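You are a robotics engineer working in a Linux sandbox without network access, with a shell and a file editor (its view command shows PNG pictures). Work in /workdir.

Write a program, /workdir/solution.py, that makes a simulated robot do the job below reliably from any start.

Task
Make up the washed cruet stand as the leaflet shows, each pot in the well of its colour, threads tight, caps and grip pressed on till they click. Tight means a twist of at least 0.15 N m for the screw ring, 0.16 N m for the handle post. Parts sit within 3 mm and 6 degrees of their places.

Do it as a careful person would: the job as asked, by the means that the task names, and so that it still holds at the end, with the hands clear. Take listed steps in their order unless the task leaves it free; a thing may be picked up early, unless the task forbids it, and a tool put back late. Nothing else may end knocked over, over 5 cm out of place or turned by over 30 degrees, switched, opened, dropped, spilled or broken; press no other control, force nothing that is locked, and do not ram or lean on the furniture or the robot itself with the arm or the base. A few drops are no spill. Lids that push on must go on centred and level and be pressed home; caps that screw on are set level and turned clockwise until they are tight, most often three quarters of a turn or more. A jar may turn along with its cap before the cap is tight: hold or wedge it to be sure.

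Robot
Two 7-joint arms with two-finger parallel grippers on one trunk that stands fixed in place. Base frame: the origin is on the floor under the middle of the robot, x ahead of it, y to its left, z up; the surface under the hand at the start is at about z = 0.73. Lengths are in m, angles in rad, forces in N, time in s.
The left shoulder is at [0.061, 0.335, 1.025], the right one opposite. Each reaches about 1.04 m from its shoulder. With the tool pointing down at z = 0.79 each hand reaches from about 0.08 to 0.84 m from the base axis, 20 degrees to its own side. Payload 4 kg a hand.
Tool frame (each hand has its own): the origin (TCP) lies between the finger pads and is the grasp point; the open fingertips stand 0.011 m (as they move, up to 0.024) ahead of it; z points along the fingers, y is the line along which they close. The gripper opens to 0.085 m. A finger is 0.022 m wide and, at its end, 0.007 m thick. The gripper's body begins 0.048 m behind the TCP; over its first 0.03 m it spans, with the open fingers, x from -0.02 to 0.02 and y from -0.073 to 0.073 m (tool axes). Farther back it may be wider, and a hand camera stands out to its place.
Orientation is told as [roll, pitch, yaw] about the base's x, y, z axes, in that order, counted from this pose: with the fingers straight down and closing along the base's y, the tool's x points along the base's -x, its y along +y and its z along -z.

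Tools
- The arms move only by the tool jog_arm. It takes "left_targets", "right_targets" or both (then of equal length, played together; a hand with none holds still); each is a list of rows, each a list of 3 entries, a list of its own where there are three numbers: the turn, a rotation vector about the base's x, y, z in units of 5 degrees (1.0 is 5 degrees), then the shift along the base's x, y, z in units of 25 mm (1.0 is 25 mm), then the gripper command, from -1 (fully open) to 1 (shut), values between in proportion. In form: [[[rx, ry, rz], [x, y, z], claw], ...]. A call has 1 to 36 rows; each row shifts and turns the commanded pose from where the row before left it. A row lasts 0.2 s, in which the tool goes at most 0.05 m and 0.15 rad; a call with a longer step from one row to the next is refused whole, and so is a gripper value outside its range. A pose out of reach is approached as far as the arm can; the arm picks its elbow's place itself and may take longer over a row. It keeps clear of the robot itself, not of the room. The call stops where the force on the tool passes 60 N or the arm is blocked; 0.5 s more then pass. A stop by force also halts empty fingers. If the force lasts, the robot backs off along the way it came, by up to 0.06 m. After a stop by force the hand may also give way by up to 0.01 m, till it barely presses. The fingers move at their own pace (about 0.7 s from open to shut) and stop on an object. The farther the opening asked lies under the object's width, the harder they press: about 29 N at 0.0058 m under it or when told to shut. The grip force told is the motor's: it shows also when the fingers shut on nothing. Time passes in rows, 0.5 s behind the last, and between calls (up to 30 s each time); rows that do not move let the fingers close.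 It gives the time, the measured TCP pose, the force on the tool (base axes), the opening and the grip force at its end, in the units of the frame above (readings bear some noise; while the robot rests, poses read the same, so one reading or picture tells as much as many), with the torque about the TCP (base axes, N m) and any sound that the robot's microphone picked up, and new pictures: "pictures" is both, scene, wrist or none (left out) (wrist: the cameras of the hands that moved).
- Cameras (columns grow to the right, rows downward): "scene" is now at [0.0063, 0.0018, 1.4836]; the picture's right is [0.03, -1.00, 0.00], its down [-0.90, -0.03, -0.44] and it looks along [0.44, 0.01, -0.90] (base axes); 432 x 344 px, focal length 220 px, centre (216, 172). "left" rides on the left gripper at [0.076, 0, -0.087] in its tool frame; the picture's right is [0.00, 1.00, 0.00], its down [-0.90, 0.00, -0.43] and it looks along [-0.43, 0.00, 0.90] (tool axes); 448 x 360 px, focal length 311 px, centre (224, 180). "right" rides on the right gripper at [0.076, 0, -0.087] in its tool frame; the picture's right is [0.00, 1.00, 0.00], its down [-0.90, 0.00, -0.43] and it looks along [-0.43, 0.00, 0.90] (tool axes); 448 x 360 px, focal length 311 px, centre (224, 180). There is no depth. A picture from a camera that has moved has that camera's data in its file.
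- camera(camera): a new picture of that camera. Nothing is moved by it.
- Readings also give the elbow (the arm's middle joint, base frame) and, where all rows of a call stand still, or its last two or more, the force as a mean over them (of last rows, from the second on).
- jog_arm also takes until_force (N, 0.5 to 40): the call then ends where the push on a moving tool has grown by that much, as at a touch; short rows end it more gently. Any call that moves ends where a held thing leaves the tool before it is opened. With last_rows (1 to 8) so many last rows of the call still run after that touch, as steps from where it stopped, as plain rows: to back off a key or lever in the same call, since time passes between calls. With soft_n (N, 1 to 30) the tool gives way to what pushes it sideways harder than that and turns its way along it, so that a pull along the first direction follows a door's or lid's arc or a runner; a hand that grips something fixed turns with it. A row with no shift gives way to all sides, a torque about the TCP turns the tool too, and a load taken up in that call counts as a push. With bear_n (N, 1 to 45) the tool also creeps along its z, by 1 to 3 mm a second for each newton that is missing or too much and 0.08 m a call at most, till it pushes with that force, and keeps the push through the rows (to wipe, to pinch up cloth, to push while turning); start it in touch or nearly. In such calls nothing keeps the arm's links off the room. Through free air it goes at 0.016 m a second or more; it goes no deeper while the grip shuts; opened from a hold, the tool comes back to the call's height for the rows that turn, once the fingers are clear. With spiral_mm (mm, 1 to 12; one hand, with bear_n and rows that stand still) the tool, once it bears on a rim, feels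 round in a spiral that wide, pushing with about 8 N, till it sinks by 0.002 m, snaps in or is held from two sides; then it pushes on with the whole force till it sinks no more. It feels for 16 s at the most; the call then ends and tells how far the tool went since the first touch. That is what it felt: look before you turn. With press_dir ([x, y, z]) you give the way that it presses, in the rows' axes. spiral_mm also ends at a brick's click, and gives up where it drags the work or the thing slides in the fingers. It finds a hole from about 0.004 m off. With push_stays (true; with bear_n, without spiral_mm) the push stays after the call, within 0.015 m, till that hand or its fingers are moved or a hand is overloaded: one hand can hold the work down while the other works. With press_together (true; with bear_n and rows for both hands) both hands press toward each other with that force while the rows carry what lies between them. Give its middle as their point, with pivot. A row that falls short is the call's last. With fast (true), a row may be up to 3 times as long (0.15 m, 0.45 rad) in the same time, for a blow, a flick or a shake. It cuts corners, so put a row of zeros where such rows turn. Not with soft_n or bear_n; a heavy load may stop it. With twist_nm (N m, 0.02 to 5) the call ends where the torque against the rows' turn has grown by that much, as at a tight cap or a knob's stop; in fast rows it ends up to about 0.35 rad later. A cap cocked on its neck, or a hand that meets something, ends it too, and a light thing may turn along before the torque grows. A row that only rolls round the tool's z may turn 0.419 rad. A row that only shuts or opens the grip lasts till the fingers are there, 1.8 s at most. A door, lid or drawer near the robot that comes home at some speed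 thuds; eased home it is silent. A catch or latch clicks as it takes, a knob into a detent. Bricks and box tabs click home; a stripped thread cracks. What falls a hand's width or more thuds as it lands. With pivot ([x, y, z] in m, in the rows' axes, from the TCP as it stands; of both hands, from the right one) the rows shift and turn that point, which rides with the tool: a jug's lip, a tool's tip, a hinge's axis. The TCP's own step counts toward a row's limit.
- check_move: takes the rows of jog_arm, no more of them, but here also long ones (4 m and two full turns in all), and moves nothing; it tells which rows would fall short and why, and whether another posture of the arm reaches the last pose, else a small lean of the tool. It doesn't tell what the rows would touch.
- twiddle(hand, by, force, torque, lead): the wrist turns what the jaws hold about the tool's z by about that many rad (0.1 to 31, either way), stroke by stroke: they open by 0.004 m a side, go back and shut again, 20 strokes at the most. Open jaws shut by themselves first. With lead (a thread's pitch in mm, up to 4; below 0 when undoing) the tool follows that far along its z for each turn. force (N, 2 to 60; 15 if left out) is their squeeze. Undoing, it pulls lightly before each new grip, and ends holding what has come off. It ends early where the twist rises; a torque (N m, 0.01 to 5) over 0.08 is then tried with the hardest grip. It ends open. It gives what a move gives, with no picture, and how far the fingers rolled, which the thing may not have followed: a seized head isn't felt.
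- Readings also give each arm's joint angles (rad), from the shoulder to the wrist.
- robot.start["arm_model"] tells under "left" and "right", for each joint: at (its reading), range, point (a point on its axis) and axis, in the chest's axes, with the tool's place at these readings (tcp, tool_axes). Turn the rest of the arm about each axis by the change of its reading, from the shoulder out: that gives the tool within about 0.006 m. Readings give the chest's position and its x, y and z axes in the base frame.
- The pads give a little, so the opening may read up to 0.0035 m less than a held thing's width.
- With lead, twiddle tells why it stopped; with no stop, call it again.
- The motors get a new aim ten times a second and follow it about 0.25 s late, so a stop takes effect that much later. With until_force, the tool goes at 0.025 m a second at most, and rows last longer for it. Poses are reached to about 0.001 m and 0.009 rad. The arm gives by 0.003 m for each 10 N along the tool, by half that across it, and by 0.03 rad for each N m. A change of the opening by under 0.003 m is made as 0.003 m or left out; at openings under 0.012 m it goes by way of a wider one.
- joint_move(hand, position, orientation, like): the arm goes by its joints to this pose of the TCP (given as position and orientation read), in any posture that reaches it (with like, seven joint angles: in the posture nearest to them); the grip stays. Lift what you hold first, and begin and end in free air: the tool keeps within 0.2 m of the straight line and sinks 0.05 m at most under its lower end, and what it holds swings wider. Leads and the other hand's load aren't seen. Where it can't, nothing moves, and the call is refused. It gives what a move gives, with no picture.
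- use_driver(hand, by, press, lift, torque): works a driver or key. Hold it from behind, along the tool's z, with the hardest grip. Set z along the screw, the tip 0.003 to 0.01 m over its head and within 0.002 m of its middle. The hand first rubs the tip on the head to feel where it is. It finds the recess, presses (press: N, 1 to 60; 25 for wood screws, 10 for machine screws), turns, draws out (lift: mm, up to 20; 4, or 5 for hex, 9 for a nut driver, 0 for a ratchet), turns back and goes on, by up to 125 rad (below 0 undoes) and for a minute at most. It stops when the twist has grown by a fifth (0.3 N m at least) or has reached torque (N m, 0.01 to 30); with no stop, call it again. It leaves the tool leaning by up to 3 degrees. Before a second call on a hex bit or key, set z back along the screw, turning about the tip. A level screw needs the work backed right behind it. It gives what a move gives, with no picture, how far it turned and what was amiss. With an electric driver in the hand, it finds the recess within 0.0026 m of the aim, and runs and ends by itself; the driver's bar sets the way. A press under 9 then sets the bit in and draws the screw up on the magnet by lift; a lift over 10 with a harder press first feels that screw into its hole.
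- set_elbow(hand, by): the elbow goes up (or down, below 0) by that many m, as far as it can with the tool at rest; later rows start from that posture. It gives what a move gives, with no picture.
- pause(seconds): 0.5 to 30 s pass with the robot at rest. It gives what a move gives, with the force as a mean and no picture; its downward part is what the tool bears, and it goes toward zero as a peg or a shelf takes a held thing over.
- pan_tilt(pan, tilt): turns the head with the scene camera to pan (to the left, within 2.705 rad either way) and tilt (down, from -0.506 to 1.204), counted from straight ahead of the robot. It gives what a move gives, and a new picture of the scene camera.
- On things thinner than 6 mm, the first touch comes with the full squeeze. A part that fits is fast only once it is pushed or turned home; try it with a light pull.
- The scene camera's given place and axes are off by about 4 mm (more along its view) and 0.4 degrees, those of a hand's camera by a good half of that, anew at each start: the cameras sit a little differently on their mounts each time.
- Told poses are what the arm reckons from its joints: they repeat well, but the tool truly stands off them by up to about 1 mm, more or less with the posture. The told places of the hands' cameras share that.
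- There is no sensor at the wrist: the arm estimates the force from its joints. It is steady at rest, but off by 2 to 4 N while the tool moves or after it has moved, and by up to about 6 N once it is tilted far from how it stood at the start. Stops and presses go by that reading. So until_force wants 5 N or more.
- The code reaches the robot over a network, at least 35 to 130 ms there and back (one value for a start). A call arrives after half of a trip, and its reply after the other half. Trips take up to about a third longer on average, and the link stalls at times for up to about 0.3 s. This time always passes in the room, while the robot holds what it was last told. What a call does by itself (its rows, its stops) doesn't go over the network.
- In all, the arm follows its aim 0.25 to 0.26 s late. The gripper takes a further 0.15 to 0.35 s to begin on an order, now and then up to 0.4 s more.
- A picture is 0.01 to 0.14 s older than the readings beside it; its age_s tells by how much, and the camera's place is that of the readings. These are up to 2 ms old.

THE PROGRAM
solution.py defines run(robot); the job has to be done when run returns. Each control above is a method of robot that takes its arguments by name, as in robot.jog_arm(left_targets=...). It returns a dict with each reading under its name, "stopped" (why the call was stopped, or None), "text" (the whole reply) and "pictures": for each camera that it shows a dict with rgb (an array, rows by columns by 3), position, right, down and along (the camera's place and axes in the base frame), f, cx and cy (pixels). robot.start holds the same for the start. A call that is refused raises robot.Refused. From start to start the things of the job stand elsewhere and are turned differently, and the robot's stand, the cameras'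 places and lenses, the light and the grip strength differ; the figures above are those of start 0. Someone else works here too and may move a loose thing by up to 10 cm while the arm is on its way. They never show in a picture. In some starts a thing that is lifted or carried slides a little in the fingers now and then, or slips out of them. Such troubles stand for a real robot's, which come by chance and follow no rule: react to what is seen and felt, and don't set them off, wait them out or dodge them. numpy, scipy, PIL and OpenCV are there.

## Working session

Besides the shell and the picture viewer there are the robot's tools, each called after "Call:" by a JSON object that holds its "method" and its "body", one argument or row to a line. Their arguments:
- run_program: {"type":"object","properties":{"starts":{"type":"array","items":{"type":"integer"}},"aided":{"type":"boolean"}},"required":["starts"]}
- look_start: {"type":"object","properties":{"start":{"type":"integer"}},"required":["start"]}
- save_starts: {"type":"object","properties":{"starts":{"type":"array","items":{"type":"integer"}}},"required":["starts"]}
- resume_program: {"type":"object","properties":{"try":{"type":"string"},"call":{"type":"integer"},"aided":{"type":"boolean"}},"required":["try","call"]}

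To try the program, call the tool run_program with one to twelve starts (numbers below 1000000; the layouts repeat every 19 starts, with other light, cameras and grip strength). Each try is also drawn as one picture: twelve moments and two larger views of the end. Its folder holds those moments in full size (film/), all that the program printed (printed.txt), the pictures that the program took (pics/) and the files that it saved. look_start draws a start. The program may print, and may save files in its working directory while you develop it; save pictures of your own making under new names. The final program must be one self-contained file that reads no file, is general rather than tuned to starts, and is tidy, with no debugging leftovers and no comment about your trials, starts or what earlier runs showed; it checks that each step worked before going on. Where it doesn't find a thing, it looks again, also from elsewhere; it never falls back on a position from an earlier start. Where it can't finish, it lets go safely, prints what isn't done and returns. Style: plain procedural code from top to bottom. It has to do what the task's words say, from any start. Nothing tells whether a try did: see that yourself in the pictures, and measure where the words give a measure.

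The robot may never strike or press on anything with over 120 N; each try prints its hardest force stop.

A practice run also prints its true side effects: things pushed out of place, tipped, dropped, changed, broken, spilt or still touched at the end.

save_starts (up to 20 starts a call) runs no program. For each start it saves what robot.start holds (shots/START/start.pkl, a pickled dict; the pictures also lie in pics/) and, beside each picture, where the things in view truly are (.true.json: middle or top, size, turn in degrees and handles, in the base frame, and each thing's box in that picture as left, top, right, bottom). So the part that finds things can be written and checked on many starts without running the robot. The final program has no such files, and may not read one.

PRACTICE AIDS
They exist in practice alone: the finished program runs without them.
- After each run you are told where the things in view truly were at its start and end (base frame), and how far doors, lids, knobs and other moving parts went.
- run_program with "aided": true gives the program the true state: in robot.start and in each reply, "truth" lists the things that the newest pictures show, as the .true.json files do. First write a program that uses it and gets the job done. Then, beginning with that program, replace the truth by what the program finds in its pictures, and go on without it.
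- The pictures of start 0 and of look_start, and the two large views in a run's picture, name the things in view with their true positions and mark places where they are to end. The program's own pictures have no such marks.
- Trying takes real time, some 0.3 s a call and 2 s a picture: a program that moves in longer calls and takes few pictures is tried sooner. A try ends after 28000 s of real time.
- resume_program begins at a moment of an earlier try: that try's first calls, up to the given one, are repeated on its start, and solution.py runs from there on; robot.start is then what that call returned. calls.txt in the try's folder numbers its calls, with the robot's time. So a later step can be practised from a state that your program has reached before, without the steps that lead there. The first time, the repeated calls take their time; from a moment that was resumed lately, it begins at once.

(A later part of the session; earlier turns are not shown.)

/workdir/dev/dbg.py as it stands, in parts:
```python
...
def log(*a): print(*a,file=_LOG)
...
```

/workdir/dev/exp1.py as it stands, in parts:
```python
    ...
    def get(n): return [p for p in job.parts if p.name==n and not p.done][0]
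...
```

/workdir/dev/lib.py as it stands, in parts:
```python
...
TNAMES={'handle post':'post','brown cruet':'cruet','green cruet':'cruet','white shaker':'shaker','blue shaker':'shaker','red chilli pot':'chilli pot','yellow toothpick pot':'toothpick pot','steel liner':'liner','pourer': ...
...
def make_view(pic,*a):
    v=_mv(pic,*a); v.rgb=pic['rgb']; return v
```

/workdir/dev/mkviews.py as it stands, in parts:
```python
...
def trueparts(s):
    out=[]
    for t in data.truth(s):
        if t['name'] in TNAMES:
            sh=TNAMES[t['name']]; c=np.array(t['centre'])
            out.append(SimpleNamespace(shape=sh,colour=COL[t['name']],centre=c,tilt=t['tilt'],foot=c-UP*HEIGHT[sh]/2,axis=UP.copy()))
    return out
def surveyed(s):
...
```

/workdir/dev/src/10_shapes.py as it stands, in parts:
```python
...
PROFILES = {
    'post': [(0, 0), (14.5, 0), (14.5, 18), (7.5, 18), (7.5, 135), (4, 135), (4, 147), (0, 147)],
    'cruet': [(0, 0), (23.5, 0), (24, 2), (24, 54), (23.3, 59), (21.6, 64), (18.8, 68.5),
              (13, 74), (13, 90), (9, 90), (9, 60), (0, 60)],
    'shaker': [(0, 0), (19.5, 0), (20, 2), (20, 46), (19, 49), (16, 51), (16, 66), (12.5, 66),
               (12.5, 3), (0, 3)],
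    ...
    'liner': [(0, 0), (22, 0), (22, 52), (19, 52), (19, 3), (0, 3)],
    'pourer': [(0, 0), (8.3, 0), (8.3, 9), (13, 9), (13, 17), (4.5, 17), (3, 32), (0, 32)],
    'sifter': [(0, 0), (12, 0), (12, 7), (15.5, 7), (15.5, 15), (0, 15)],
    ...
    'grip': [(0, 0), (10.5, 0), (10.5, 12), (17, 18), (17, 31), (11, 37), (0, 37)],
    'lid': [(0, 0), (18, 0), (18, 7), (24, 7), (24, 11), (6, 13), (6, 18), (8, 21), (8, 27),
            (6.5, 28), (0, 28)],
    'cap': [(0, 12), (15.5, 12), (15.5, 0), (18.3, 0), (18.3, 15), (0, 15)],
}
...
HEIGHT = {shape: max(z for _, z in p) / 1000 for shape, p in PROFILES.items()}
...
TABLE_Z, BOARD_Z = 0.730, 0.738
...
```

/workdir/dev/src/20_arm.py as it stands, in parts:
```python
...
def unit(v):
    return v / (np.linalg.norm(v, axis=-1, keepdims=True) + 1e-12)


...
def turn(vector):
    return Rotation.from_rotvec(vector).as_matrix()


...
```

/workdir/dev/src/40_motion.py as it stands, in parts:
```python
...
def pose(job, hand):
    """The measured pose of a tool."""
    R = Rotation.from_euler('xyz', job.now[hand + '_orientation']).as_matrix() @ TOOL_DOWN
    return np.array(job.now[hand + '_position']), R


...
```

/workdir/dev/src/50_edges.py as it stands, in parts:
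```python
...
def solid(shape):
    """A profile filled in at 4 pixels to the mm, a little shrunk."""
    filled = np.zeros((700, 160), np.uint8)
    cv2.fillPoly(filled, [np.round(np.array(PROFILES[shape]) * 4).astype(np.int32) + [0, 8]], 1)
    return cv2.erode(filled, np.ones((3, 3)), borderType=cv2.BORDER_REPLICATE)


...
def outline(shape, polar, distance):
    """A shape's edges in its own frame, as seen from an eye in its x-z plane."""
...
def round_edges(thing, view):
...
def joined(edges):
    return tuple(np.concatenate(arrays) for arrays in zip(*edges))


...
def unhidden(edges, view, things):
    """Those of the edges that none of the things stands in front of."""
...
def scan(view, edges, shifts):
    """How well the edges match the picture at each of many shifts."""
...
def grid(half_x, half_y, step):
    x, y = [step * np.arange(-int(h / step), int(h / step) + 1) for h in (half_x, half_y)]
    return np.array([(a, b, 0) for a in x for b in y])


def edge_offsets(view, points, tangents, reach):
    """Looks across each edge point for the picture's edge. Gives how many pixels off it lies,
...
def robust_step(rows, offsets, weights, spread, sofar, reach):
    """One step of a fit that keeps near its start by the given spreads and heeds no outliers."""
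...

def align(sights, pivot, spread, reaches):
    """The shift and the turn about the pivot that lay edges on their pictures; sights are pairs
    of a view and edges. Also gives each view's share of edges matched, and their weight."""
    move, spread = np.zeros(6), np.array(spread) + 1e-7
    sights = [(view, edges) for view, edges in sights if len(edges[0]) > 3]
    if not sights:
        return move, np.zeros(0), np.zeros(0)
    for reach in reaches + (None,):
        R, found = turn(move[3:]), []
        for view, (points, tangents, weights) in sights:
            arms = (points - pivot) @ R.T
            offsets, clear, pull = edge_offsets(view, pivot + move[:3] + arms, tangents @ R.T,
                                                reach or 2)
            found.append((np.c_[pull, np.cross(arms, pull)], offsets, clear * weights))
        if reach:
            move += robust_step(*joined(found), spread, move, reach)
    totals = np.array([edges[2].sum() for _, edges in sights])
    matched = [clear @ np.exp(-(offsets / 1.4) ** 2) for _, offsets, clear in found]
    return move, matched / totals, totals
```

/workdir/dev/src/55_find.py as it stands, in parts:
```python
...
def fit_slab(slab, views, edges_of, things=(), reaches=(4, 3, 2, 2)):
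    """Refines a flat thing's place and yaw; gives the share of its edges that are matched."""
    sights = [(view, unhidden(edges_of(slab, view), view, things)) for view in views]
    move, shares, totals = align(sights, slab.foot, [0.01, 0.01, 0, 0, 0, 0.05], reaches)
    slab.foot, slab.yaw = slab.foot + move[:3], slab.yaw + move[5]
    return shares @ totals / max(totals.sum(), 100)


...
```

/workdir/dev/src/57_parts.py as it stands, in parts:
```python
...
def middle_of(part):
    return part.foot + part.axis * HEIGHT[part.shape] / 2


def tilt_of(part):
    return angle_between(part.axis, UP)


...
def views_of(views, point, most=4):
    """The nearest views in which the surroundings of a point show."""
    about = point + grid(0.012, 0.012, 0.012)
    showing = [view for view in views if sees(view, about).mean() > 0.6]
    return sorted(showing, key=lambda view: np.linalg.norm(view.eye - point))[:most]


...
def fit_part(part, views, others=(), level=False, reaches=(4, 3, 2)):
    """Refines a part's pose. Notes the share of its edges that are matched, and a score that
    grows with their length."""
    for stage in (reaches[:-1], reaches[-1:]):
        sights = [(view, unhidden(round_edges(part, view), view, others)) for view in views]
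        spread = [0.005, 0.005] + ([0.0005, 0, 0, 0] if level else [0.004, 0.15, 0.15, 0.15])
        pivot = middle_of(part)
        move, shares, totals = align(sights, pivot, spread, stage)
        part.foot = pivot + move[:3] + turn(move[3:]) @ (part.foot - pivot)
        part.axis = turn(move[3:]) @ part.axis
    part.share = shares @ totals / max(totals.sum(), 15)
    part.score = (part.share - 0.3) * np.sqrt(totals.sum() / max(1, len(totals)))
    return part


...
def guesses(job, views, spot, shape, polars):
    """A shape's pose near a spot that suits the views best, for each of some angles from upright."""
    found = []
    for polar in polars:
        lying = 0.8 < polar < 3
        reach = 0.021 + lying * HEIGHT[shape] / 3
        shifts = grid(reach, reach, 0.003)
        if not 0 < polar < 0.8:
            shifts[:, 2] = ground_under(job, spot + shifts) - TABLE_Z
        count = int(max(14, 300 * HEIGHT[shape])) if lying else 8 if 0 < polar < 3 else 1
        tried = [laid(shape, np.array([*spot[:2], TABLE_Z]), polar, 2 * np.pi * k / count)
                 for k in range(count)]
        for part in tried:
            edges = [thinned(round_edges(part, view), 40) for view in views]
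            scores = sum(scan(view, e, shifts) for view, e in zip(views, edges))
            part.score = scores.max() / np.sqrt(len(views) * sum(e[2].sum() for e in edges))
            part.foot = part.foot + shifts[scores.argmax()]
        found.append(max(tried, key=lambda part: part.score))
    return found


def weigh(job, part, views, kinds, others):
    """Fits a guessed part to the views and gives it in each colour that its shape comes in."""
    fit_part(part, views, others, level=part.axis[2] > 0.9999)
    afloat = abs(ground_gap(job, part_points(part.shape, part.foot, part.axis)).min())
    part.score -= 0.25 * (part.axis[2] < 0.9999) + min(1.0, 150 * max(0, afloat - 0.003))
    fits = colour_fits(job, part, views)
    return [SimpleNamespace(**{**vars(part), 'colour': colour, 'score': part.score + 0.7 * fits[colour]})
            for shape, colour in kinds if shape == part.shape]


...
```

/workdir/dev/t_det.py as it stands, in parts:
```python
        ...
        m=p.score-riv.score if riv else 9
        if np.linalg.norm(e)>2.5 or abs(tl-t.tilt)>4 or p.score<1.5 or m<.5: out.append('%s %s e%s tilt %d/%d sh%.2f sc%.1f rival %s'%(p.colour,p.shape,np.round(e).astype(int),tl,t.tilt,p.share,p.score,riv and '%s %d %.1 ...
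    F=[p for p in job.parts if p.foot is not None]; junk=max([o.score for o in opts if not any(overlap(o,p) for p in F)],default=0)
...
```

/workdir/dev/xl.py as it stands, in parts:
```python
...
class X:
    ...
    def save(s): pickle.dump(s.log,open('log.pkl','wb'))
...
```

View /workdir/view/a.png

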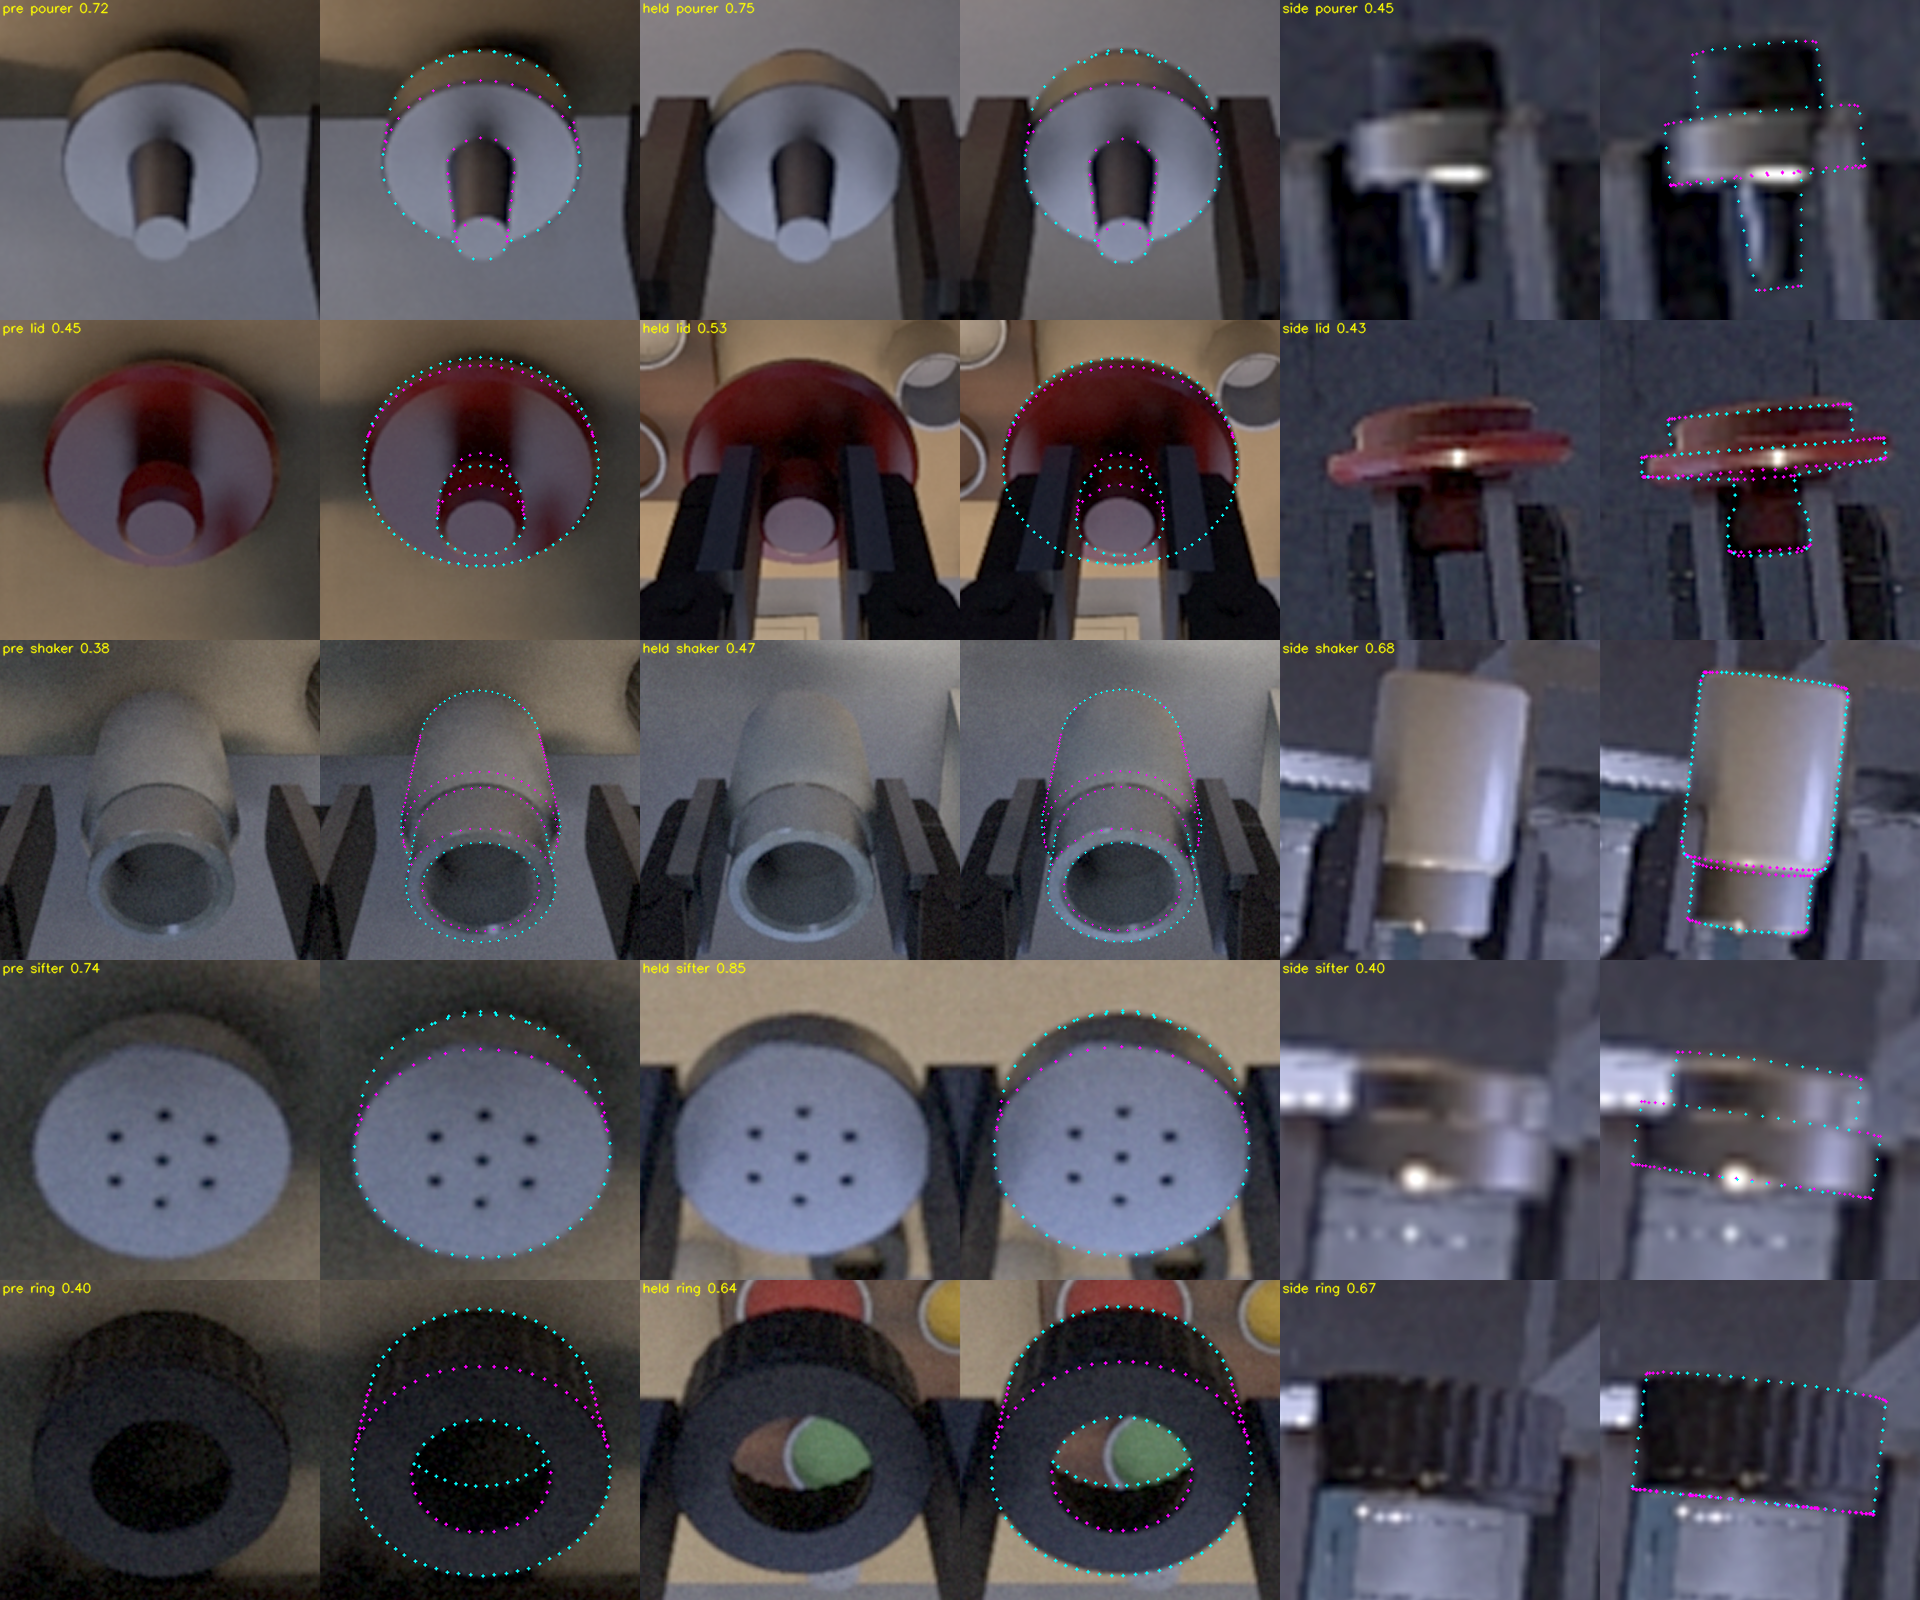

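```bash
cd /workdir && python3 - <<'E'
s=open('dev/src/10_shapes.py').read()
a=s.index("    'lid': [(0, 0)"); b=s.index("    'cap': [(0, 12)")
s=s[:a]+"""    'lid': [(0, 0), (18, 0), (18, 7), (24, 7), (24, 10), (21.3, 12.6), (6, 12.6), (6, 17), (8, 21),
            (8, 26.5), (6.5, 28), (0, 28)],
"""+s[b:]
s=s.replace("(4.5, 17), (3, 32)","(4.5, 17), (3.2, 32)")
open('dev/src/10_shapes.py','w').write(s)
E
rm -f view/*.png; python3 dev/t_prof.py "lid,cruet,chilli pot,liner,dust cap,post,toothpick pot,cap,grip" && python3 -c "
from PIL import Image
im=Image.open('/workdir/view/a.png'); im.resize((im.width*2//3,im.height*2//3),Image.LANCZOS).save('/workdir/view/a.png')"
```

```text
(no output)
```

View /workdir/view/a.png

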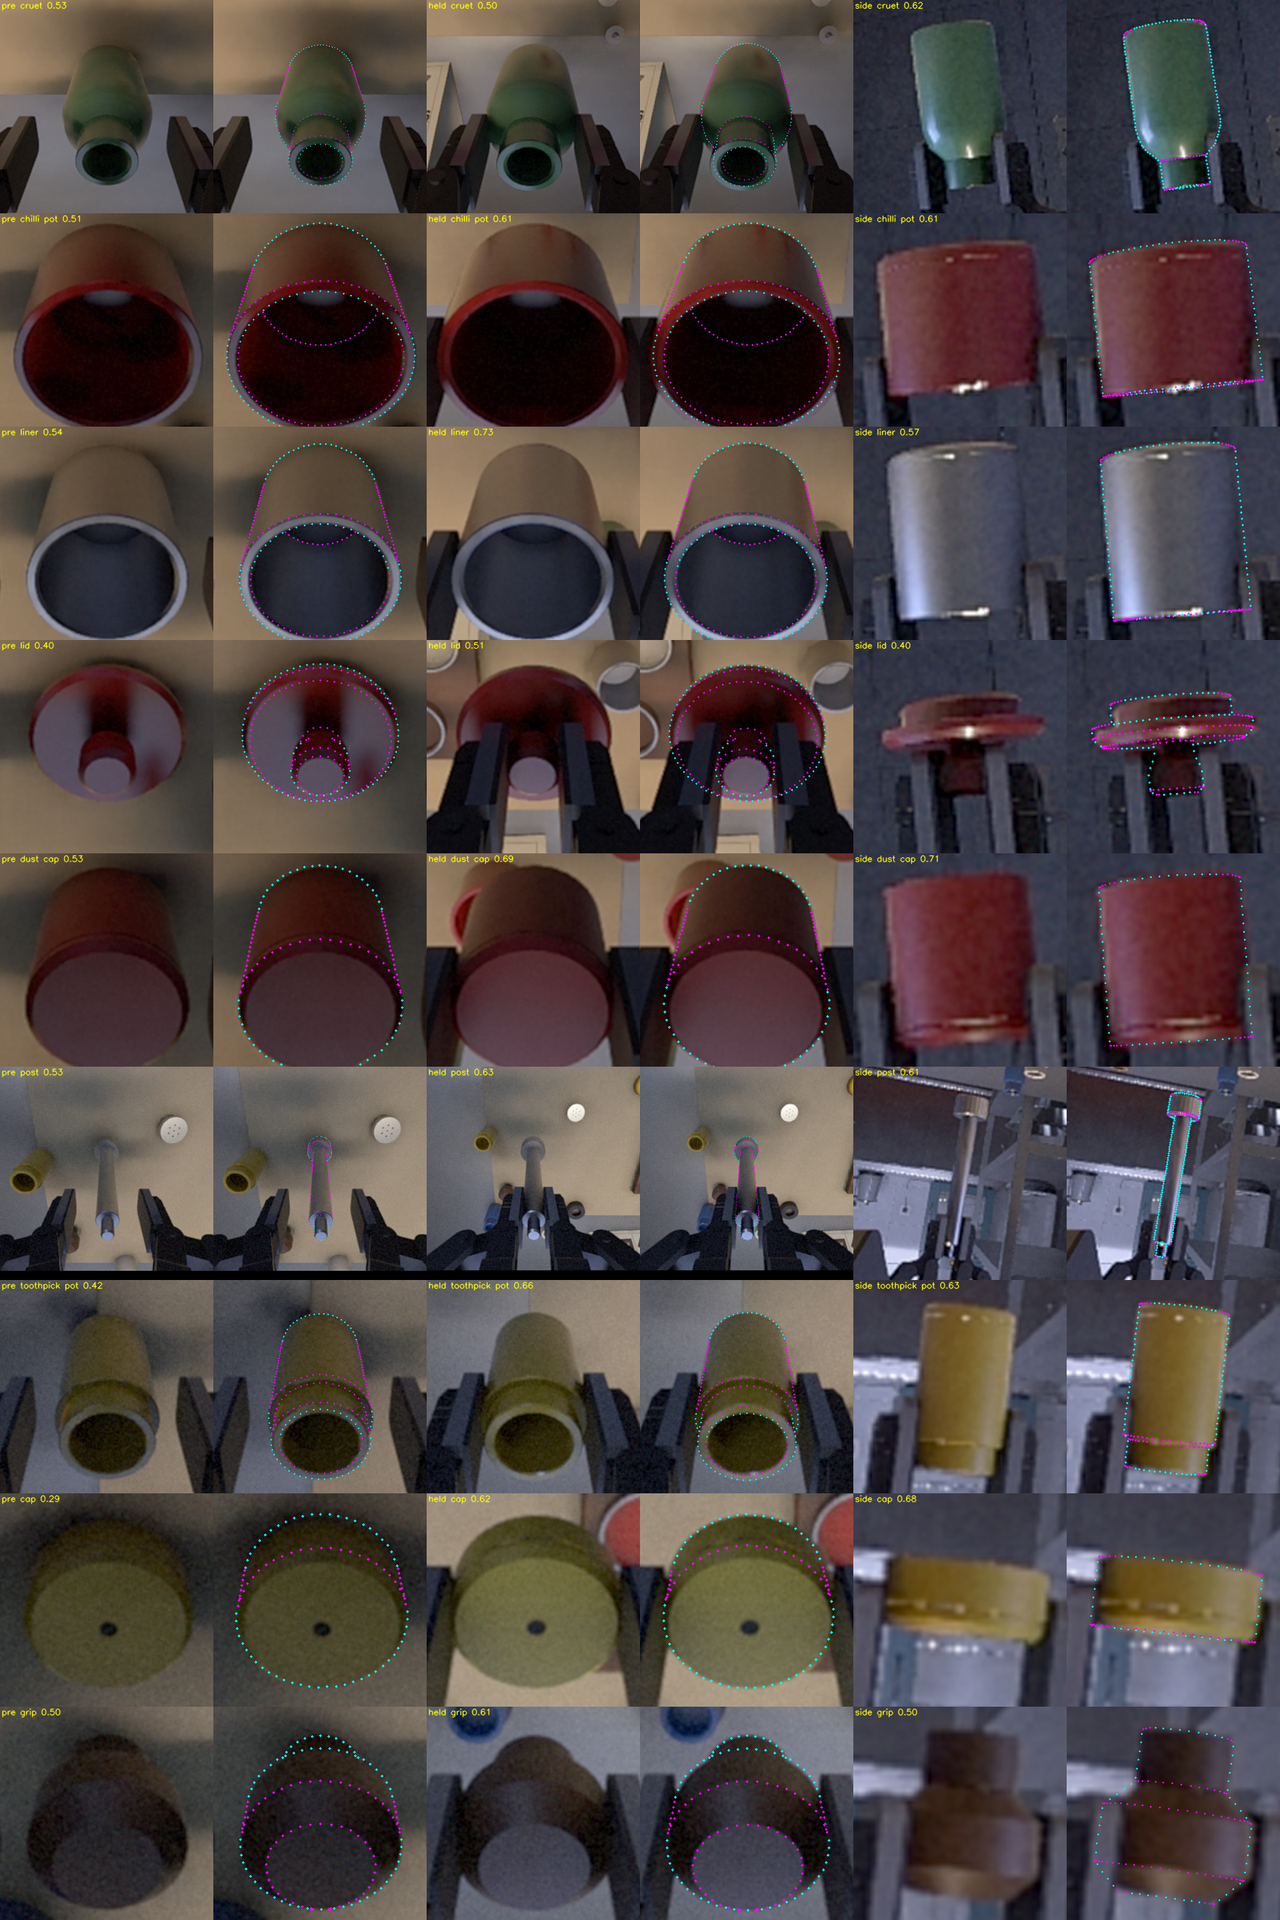

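```bash
cd /workdir && cat > dev/t_prof2.py <<'E'
from mkviews import *
import itertools
def cases(sh):
    out=[]
    for r in ('007_start8','007_start27'):
        L=pickle.load(open(f'runs/{r}/log.pkl','rb')); P=trueparts(8)
        for e in L:
            k,_,n=e['tag'].partition(' ')
            if TNAMES.get(n)!=sh or k=='under': continue
            v=make_view(e['pic'],e['cam'],e['r'][e['cam']+'_gripper_width']); job=SimpleNamespace(now=e['r'])
            if k=='pre':
                p=min([q for q in P if q.shape==sh],key=lambda q:np.linalg.norm((q.foot-pose(job,e['cam'])[0])[:2])); p=SimpleNamespace(**vars(p)); p.foot=np.array([*p.foot[:2],BOARD_Z]); S=grid(.008,.008,.001)
            else:
                tp,R=pose(job,e['cam'] if k=='held' else 'left' if e['cam']=='right' else 'right'); t=max([t for t in e['truth'] if t['name']==n],key=lambda t:t['centre'][2])
                p=SimpleNamespace(shape=sh,foot=t['centre']+R[:,2]*HEIGHT[sh]/2,axis=-R[:,2]); S=np.array([b*v.axes[0]+c*v.axes[1] for c in np.arange(-.006,.0061,.0005) for b in np.arange(-.006,.0061,.0005)])
            p.foot=p.foot+S[scan(v,round_edges(p,v),S).argmax()]; out.append((p,[v],[.003,.003,.002,.01,.01,0],3 if k!='side' else 1))
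    for s,(job,vs) in SV.items():
        for p in trueparts(s):
            if p.shape==sh and p.tilt<1: p.foot[2]=BOARD_Z; out.append((p,views_of(vs,p.foot),[.002,.002,.0003,0,0,0],1))
    return out
SV={s:surveyed(s) for s in (1,2,8,10,13)}
def val(sh,prof,C):
    PROFILES[sh]=prof; outline.cache_clear(); solid.cache_clear(); t=0
    for p,vs,sp,w in C:
        m,shs,tot=align([(v,unhidden(round_edges(p,v),v,[])) for v in vs],middle_of(p),sp,(3,2,2)); t+=w*(shs@tot)/tot.sum()
    return t/sum(c[3] for c in C)
F={'lid':(lambda a,b,c,d,e,f,g:[(0,0),(18,0),(18,a),(24,a),(24,b),(c,d),(6,d),(6,e),(8,f),(8,g),(6.5,28),(0,28)],[7,9.5,21.3,11.5,17,21,26.5]),
 'dust cap':(lambda a,b,c:[(0,35),(14,35),(14,0),(c,0),(c,a),(b,38),(0,38)],[35.5,15.5,17]),
 'cap':(lambda a,b,c:[(0,12),(15.5,12),(15.5,0),(c,0),(c,a),(b,15),(0,15)],[12,17.3,18.3]),
 'grip':(lambda a,b,c,d,e:[(0,0),(a,0),(a,b),(17,c),(17,d),(e,37),(0,37)],[10.5,12,18,31,11]),
 'liner':(lambda a,b:[(0,0),(a,0),(a,52),(b,52),(b,3),(0,3)],[22,19]),
 'chilli pot':(lambda a,b:[(0,0),(a,0),(a,44),(b,44),(b,3),(0,3)],[26,23]),
 'toothpick pot':(lambda a,b,c,d:[(0,0),(17,0),(17,a),(c,b),(c,60),(d,60),(d,3),(0,3)],[48.5,50,15,12.5]),
 'shaker':(lambda a,b,c,d:[(0,0),(19.5,0),(20,2),(20,a),(19,a+3),(c,b),(c,66),(d,66),(d,3),(0,3)],[46,51,16,12.5]),
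 'ring':(lambda a,b,c:[(a,17),(17,17),(17,0),(b,0),(b,c),(a,c),(a,17)],[11,20.5,19.5])}
for sh,(f,x) in F.items():
    C=cases(sh); v0=val(sh,PROFILES[sh],C); x=np.array(x,float); best=val(sh,f(*x),C)
    for st in (.8,.5,.3):
        for i in range(len(x)):
            for d in (st,-st):
                y=x.copy(); y[i]+=d; v=val(sh,f(*y),C)
                if v>best+.002: best,x=v,y; break
    print(sh,'%.3f -> %.3f'%(v0,best),np.round(x,1))
E
python3 dev/t_prof2.py
```

```text
lid 0.494 -> 0.577 [ 8.1  9.5 22.1 12.3 16.5 21.  27. ]
dust cap 0.703 -> 0.777 [35.8 15.5 17. ]
cap 0.567 -> 0.633 [12.3 16.5 18.3]
grip 0.593 -> 0.618 [10.8 12.  18.8 31.  11. ]
liner 0.640 -> 0.687 [21.2 19. ]
chilli pot 0.600 -> 0.628 [25.5 23. ]
toothpick pot 0.592 -> 0.653 [50.1 50.5 14.5 11.7]
shaker 0.587 -> 0.629 [45.2 51.  16.  12. ]
ring 0.677 -> 0.695 [11.3 20.5 18.7]
```

```bash
cd /workdir && python3 - <<'E'
s=open('dev/src/10_shapes.py').read()
a=s.index("    'shaker': [(0, 0)"); b=s.index("}\nWELLS")
s=s[:a]+"""    'shaker': [(0, 0), (19.5, 0), (20, 2), (20, 45.5), (19, 48.5), (16, 51), (16, 66), (12.1, 66),
               (12.1, 3), (0, 3)],
    'chilli pot': [(0, 0), (25.8, 0), (25.8, 44), (23, 44), (23, 3), (0, 3)],
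    'toothpick pot': [(0, 0), (17, 0), (17, 50), (14.7, 50), (14.7, 60), (11.9, 60), (11.9, 3),
                      (0, 3)],
    'liner': [(0, 0), (21.6, 0), (21.6, 52), (19, 52), (19, 3), (0, 3)],
    'pourer': [(0, 0), (8.3, 0), (8.3, 9), (13, 9), (13, 17), (4.5, 17), (3.2, 32), (0, 32)],
    'sifter': [(0, 0), (12, 0), (12, 7), (15.5, 7), (15.5, 15), (0, 15)],
    'ring': [(11.2, 17), (17, 17), (17, 0), (20.5, 0), (20.5, 19.2), (11.2, 19.2), (11.2, 17)],
    'dust cap': [(0, 35), (14, 35), (14, 0), (17, 0), (17, 35.8), (15.5, 38), (0, 38)],
    'grip': [(0, 0), (10.7, 0), (10.7, 12), (17, 18.5), (17, 31), (11, 37), (0, 37)],
    'lid': [(0, 0), (18, 0), (18, 7.5), (24, 7.5), (24, 9.5), (22, 12.2), (6, 12.2), (6, 16.5),
            (8, 21), (8, 27), (6.5, 28), (0, 28)],
    'cap': [(0, 12), (15.5, 12), (15.5, 0), (18.3, 0), (18.3, 12.3), (16.6, 15), (0, 15)],
"""+s[b:]
open('dev/src/10_shapes.py','w').write(s)

s=open('dev/src/50_edges.py').read()
a=s.index("def align(")
s=s[:a]+'''def matched_share(view, pull, matched, weights):
    """The share of edges that are matched, heeding most the direction that is matched worst."""
    n = unit(pull @ view.axes[:2].T)
    by_direction = np.linalg.solve((n.T * weights) @ n + 0.3 * np.eye(2), (n.T * matched) @ n)
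    return (matched.sum() / weights.sum() + np.linalg.eigvals(by_direction).real.min()) / 2


def align(sights, pivot, spread, reaches):
    """The shift and the turn about the pivot that lay edges on their pictures; sights are pairs
    of a view and edges. Also gives the share of the edges that is matched, and their weight."""
    move, spread = np.zeros(6), np.array(spread) + 1e-7
    sights = [(view, edges) for view, edges in sights if len(edges[0]) > 3]
    if not sights:
        return move, 0.0, 0.0
    for reach in reaches + (None,):
        R, found = turn(move[3:]), []
        for view, (points, tangents, weights) in sights:
            arms = (points - pivot) @ R.T
            offsets, clear, pull = edge_offsets(view, pivot + move[:3] + arms, tangents @ R.T,
                                                reach or 2)
            found.append((np.c_[pull, np.cross(arms, pull)], offsets, clear * weights))
        if reach:
            move += robust_step(*joined(found), spread, move, reach)
    totals = np.array([edges[2].sum() for _, edges in sights])
    shares = [matched_share(view, rows[:, :3], clear * np.exp(-(offsets / 1.4) ** 2), edges[2])
              for (view, edges), (rows, offsets, clear) in zip(sights, found)]
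    return move, shares @ totals / totals.sum(), totals.sum()
'''
open('dev/src/50_edges.py','w').write(s)

s=open('dev/src/55_find.py').read()
s=s.replace('''    move, shares, totals = align(sights, slab.foot''','''    move, share, weight = align(sights, slab.foot''').replace("    return shares @ totals / max(totals.sum(), 100)","    return share * min(1.0, weight / 100)")
open('dev/src/55_find.py','w').write(s)

s=open('dev/src/57_parts.py').read()
s=s.replace("        move, shares, totals = align(sights, pivot, spread, stage)","        move, share, weight = align(sights, pivot, spread, stage)")
s=s.replace('''    part.share = shares @ totals / max(totals.sum(), 15)
    part.score = (part.share - 0.3) * np.sqrt(totals.sum() / max(1, len(totals)))
''','''    part.share = share * min(1.0, weight / 15)
    part.score = (part.share - 0.25) * np.sqrt(weight / len(views))
''')
s=s.replace("        reach = 0.021 + lying * HEIGHT[shape] / 3\n","        reach = 0.015 + min(HEIGHT[shape], 0.1) * (0.45 if polar == 0 or lying else 0.2)\n")
s=s.replace("    part.score -= 0.25 * (part.axis[2] < 0.9999) + min(1.0, 150 * max(0, afloat - 0.003))\n","    part.score -= np.interp(tilt_of(part), [0, 0.01, 2.3, 2.8], [0, 0.4, 0.6, 1.2])\n    part.score -= min(1.0, 150 * max(0, afloat - 0.003))\n")
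open('dev/src/57_parts.py','w').write(s)
E
cat > dev/both.sh <<'E'
export OMP_NUM_THREADS=1 OPENBLAS_NUM_THREADS=1; (python3 $1 0 1 2 3 4 5 6 7 8 9 > /tmp/a.txt 2>&1 &  python3 $1 10 11 12 13 14 15 16 17 18 > /tmp/b.txt 2>&1; wait); cat /tmp/a.txt /tmp/b.txt
E
sed -i 's/p.score<1.5 or m<.5/p.score<1.0 or m<.3/' dev/t_det.py; bash dev/both.sh dev/t_det.py
```

```text
0 10s spots 31 minscore 0.9 junk 1.2
     white shaker e[ 2 -1 -2] tilt 88/90 sh0.51 sc2.2 rival liner 91 1.0
     steel sifter e[64 57  9] tilt 61/42 sh0.52 sc0.9 rival shaker 88 2.2
1 6s spots 29 minscore 1.9 junk 1.1
     yellow cap e[0 0 0] tilt 10/0 sh0.77 sc4.2 rival cap 29 2.0
2 15s spots 47 minscore 1.3 junk 0.9
3 10s spots 36 minscore 0.9 junk 0.7
     yellow toothpick pot e[ 1 -1 -2] tilt 89/90 sh0.41 sc1.0 rival post 87 0.8
     steel sifter e[-220   -4    0] tilt 0/0 sh0.37 sc0.9 rival post 0 4.6
4 7s spots 30 minscore 1.3 junk 1.1
     white shaker e[ 2  0 -3] tilt 88/90 sh0.49 sc2.0 rival liner 94 1.6
     yellow cap e[-1  0 -1] tilt 15/22 sh0.77 sc3.6 rival cap 163 2.7
5 8s spots 33 minscore 1.1 junk 0.8
     steel sifter e[ 2  0 -2] tilt 35/33 sh0.47 sc1.1 rival sifter 17 0.8
6 8s spots 29 minscore 1.5 junk 0.7
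     blue shaker e[ 7  0 -7] tilt 0/0 sh0.55 sc2.9 rival shaker 0 1.8
     steel sifter e[-2  2  0] tilt 0/0 sh0.44 sc1.5 rival sifter 29 0.6
7 6s spots 28 minscore 2.0 junk 0.6
     yellow cap e[-1  0 -1] tilt 13/18 sh0.74 sc3.8 rival cap 41 2.4
8 6s spots 30 minscore 0.4 junk 0.3
     steel pourer e[-169 -780    0] tilt 0/0 sh0.30 sc0.4 rival post 0 6.0
9 8s spots 28 minscore 1.6 junk 0.9
     red chilli pot e[ 3  1 -5] tilt 165/14 sh0.64 sc2.5 rival chilli pot 0 0.9
     red dust cap e[ 1  1 -1] tilt 6/0 sh0.75 sc4.0 rival dust cap 175 2.7
10 8s spots 33 minscore 2.0 junk 1.0
11 9s spots 28 minscore 1.2 junk 1.4
12 9s spots 32 minscore 1.9 junk 1.2
     steel liner e[ 3  0 -4] tilt 20/19 sh0.65 sc3.9 rival liner 86 0.3
13 7s spots 33 minscore 1.9 junk 0.6
     yellow cap e[-1  0  2] tilt 10/0 sh0.75 sc4.2 rival cap 173 2.2
14 8s spots 28 minscore 1.2 junk 0.8
     brown cruet e[2 2 0] tilt 91/92 sh0.69 sc4.2 rival cruet 91 2.5
     yellow cap e[ 0 -1  0] tilt 20/26 sh0.62 sc2.6 rival cap 45 0.8
15 5s spots 30 minscore 1.9 junk 0.7
     yellow cap e[ 0  0 -1] tilt 12/18 sh0.71 sc3.1 rival cap 166 2.5
16 8s spots 32 minscore 1.9 junk 0.5
     red lid e[-2 -1 -1] tilt 7/0 sh0.64 sc4.1 rival dust cap 41 1.3
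17 9s spots 33 minscore 1.2 junk 1.3
     steel sifter e[-23  28   1] tilt 0/0 sh0.40 sc1.2 rival shaker 19 1.2
18 8s spots 28 minscore 0.5 junk 0.7
     steel pourer e[ 1  1 -1] tilt 65/65 sh0.38 sc0.5 rival pourer 25 0.5
     yellow cap e[0 0 1] tilt 11/0 sh0.72 sc3.8 rival cap 173 2.0
```

```bash
cd /workdir
cat dev/exp2.py dev/exp4.py; sed -n 1,200p dev/exp1.py | tail -40
```

```text
def tr(job,names=('screw ring','white shaker')):
    T={t['name']:t for t in job.now['truth'] if t['name'] in names and t['centre'][1]>0.06}
    a,b=T.get('screw ring'),T.get('white shaker')
    if a and b: log('TRUTH ring',a['centre'],a['foot_top_z'],a['yaw'],a['tilt'],'shaker',b['yaw'],'REL',(b['yaw']-a['yaw']-181)%360)
def stroke(job,h,f,by,comp=0.):
    p,R=job.aim[h]; d=job.arms[h].shoulder-p; d[2]=0; q=p+unit(d)*comp*f
    poses=[(p+(q-p)*k/4,R) for k in (1,2,3,4,4,4)]+straight((q,R),q,turn_z(-by)@R,swing=0.06)
    jog(job,h,poses+poses[-1:]*3,bear_n=f,pictures='wrist'); tr(job)
    shift(job,h,UP*0.0006*f); job.aim[h]=pose(job,h)
def run(robot):
    job=mkjob(robot,8); h='right'; job.claw[h]=0.049
    z=0.841; R0=tool_axes(-2.264); c=lambda z:np.array([0.383,0.099,z])
    set_fingers(job,h,0.049); go(job,h,c(0.88),turn_z(0.9)@R0)
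    for i in range(5):
        p,R=job.aim[h]; poses=straight((p,R),p,turn_z(-0.3)@R,swing=0.06); jog(job,h,poses+poses[-1:]*3); log('FREE',job.now['right_moment'])
    for i,f in enumerate((10,10,10,13,13,13)):
        set_fingers(job,h,0.049); jog(job,h,straight(job.aim[h],c(z+0.002),turn_z(0.2)@R0)); job.aim[h]=pose(job,h); go(job,h,c(z)); set_fingers(job,h,0)
        stroke(job,h,f,0.35,0.00006)
    set_fingers(job,h,0.049); go(job,h,c(z+0.035),turn_z(0.2)@R0); set_fingers(job,h,0.033)
    for f in (20,20,30,30,40,40):
        go(job,h,c(z+0.03),turn_z(0.2)@R0); job.aim[h]=pose(job,h); go(job,h,c(z+0.03)); go(job,h,c(z+0.005),step=0.004,until_force=6)
        stroke(job,h,f,0.35,0.00006); shift(job,h,UP*0.01)
    shift(job,h,UP*0.05,pictures='wrist'); tr(job)
def tr(job):
    T={t['name']:t for t in job.now['truth']}
    a,b=T.get('handle post'),T.get('cruet tray')
    if a and b: log('TRUTH post',a['centre'],a['foot_top_z'],a['yaw'],a['tilt'],'tray',b['centre'],b['yaw'],'REL',(b['yaw']-a['yaw'])%360)
def stroke(job,h,f,by,swing):
    p,R=job.aim[h]
    poses=[(p,R)]*2+straight((p,R),p,turn_z(-by)@R,swing=swing)
    jog(job,h,poses,bear_n=f,pictures='wrist'); tr(job)
    shift(job,h,UP*0.0006*f); job.aim[h]=pose(job,h)
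def run(robot):
    job=mkjob(robot,8); ask(job,'pan_tilt',pan=2.0,tilt=0.0)
    part=[p for p in job.parts if p.shape=='post'][0]
    h=pick(job,part); foot,p=over(job,h,part,'stud',0.016,0.025)
    go(job,h,p-UP*0.006,step=0.004,until_force=6,pictures='wrist'); level(job,h,part,'touch'); tr(job)
    c=job.aim[h][0].copy(); c[:2]=p[:2]; R0=tool_axes(np.arctan2(*(c-job.arms[h].shoulder)[1::-1])+np.pi)
    for i in range(16):
        set_fingers(job,h,0.025); poses=sweep(job,h,job.aim[h],(c,turn_z(1.2)@R0)); jog(job,h,poses); job.aim[h]=pose(job,h); go(job,h,c,turn_z(1.2)@R0); set_fingers(job,h,0)
        stroke(job,h,8,2.4,0.14)
    set_fingers(job,h,0.045); shift(job,h,UP*0.07)
    Rg=tool_axes(np.arctan2(*(c-job.arms[h].shoulder)[1::-1])+0.15,-np.radians(38)); g=np.array([c[0],c[1],BOARD_Z+0.029]); pg=g-Rg[:,2]*(tip_reach(0.029)-0.004)
    part.foot=np.array([c[0],c[1],BOARD_Z+0.018]); job.held[h]=None
    log('strain',strain(job.arms[h],pg,Rg),'room',part_gap(part,hand_at(pg,Rg,0.045)).min(),hand_at(pg,Rg,0.029)[:,2].min()-BOARD_Z,room(job,hand_at(pg,Rg,0.045),[part]))
    shift(job,h,UP*0.05); joint_go(job,h,pg-0.08*Rg[:,2]+0.12*UP,Rg); go(job,h,pg-0.08*Rg[:,2]); go(job,h,pg,step=0.015,pictures='wrist'); tr(job)
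    for k in range(3):
        set_fingers(job,h,0)
        jog(job,h,[(g+turn_z(-a)@(pg-g),turn_z(-a)@Rg) for a in np.linspace(0.05,0.3,6)],pictures='wrist'); tr(job)
        set_fingers(job,h,0.045); jog(job,h,[(g+turn_z(-a)@(pg-g),turn_z(-a)@Rg) for a in (0.2,0.1,0)],pictures='wrist'); tr(job)
    go(job,h,pg-0.08*Rg[:,2])
    p=part.foot+UP*(tip+tip_reach(w)); y,g=bestyaw(job,h,p,w+0.014,[part]); log('PICK',part.name,h,'room %.3f'%g)
    job.claw[h]=w+0.014; travel(job,h,p+UP*(HEIGHT[part.shape]-tip+0.015),tool_axes(y)); go(job,h,p,step=0.02)
    set_fingers(job,h,0); p,R=pose(job,h)
    part.grip_foot=np.array([0,0,(R.T@(part.foot-p))[2]]); part.grip_axis=-UP; part.foot=None; job.held[h]=part
    return h
def over(job,h,part,spot,z,clear=0.02,off=(0,0)):
    foot=job.tray.foot+turn_z(job.tray.yaw)@np.array([*SPOTS[spot],z])+[*off,0]; p=foot+UP*part.grip_foot[2]
    y,g=bestyaw(job,h,p,GRASP[part.shape][1]+0.008,[q for q in job.parts if q.foot is not None and np.linalg.norm((q.foot-foot)[:2])<0.01]); log('PLACE',part.name,'room %.3f'%g,'tcp home z %.4f'%p[2])
    travel(job,h,p+UP*clear,tool_axes(y),pictures='wrist'); return foot,p
def level(job,h,part,t=''): log('  ',t,'foot z mm %.1f'%((pose(job,h)[0][2]-part.grip_foot[2]-BOARD_Z)*1000))
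def release(job,h,part,foot):
    set_fingers(job,h,GRASP[part.shape][1]+0.008); part.foot=foot; part.done=True; job.held[h]=None
    r=shift(job,h,UP*(HEIGHT[part.shape]-GRASP[part.shape][0]+0.04),pictures='wrist')
def run(robot):
    job=mkjob(robot,8); ask(job,'pan_tilt',pan=2.0,tilt=0.0)
    def get(n): return [p for p in job.parts if p.name==n and not p.done][0]
    for n,spot,z,clear in (('handle post','stud',.016,.025),('green cruet','green',.018,.02),('brown cruet','brown',.018,.02),('blue shaker','blue',.018,.02),('white shaker','white',.018,.02),('red chilli pot','red',.018,.02),('yellow toothpick pot','yellow',.018,.02),
        ('steel liner','red',.021,.05),('pourer','green',.099,.015),('pourer','brown',.099,.015),('sifter','blue',.077,.015),('sifter','white',.077,.015),('screw ring','white',.075,.025),('screw ring','blue',.075,.025),('dust cap','green',.095,.045),('dust cap','brown',.095,.045),('wooden grip','stud',.151,.02),('red lid','red',.066,.015),('yellow cap','yellow',.066,.02)):
        part=get(n); h=pick(job,part); foot,p=over(job,h,part,spot,z,clear)
        go(job,h,p-UP*0.006,step=0.004,until_force=6); level(job,h,part,'touch')
        if part.shape in('post','ring'):
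            jog(job,h,[job.aim[h]]*3,bear_n=8); level(job,h,part,'bear 8')
            if part.shape=='post':
                for i in range(3):
                    r=ask(job,'twiddle',hand=h,by=25,force=30,torque=0.25,lead=1.0); level(job,h,part,'twiddled')
                    if r['stopped']: break
                job.aim[h]=pose(job,h)
            else:
                for i in range(8):
                    p0,R0=job.aim[h]; 
                    if i==0: set_fingers(job,h,0.049); jog(job,h,straight(job.aim[h],p0,turn_z(0.3)@R0)); set_fingers(job,h,0)
                    r=jog(job,h,straight(job.aim[h],job.aim[h][0],turn_z(-0.8)@job.aim[h][1]),bear_n=10,twist_nm=0.25); level(job,h,part,'turned')
                    if r['stopped']: break
                    set_fingers(job,h,0.049); jog(job,h,straight(job.aim[h],job.aim[h][0],turn_z(0.8)@job.aim[h][1],swing=0.4)); set_fingers(job,h,0)
        else:
            for f in ((10,) if 'pot' in n or 'cruet' in n or 'shaker' in n or part.shape in('liner','lid') else (10,18,28)):
                jog(job,h,[job.aim[h]]*6,bear_n=f); level(job,h,part,'bear %d'%f)
        release(job,h,part,foot)
        log('TRUTH',[(t['name'],t['centre'],t['yaw'],t['tilt'],t['foot_top_z']) for t in job.now['truth'] if np.hypot(*(np.array(t['centre'])-foot)[:2])<0.02 or 'tray' in t['name']])
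    park(job,h); ask(job,'pan_tilt',pan=0.0,tilt=1.0)
```

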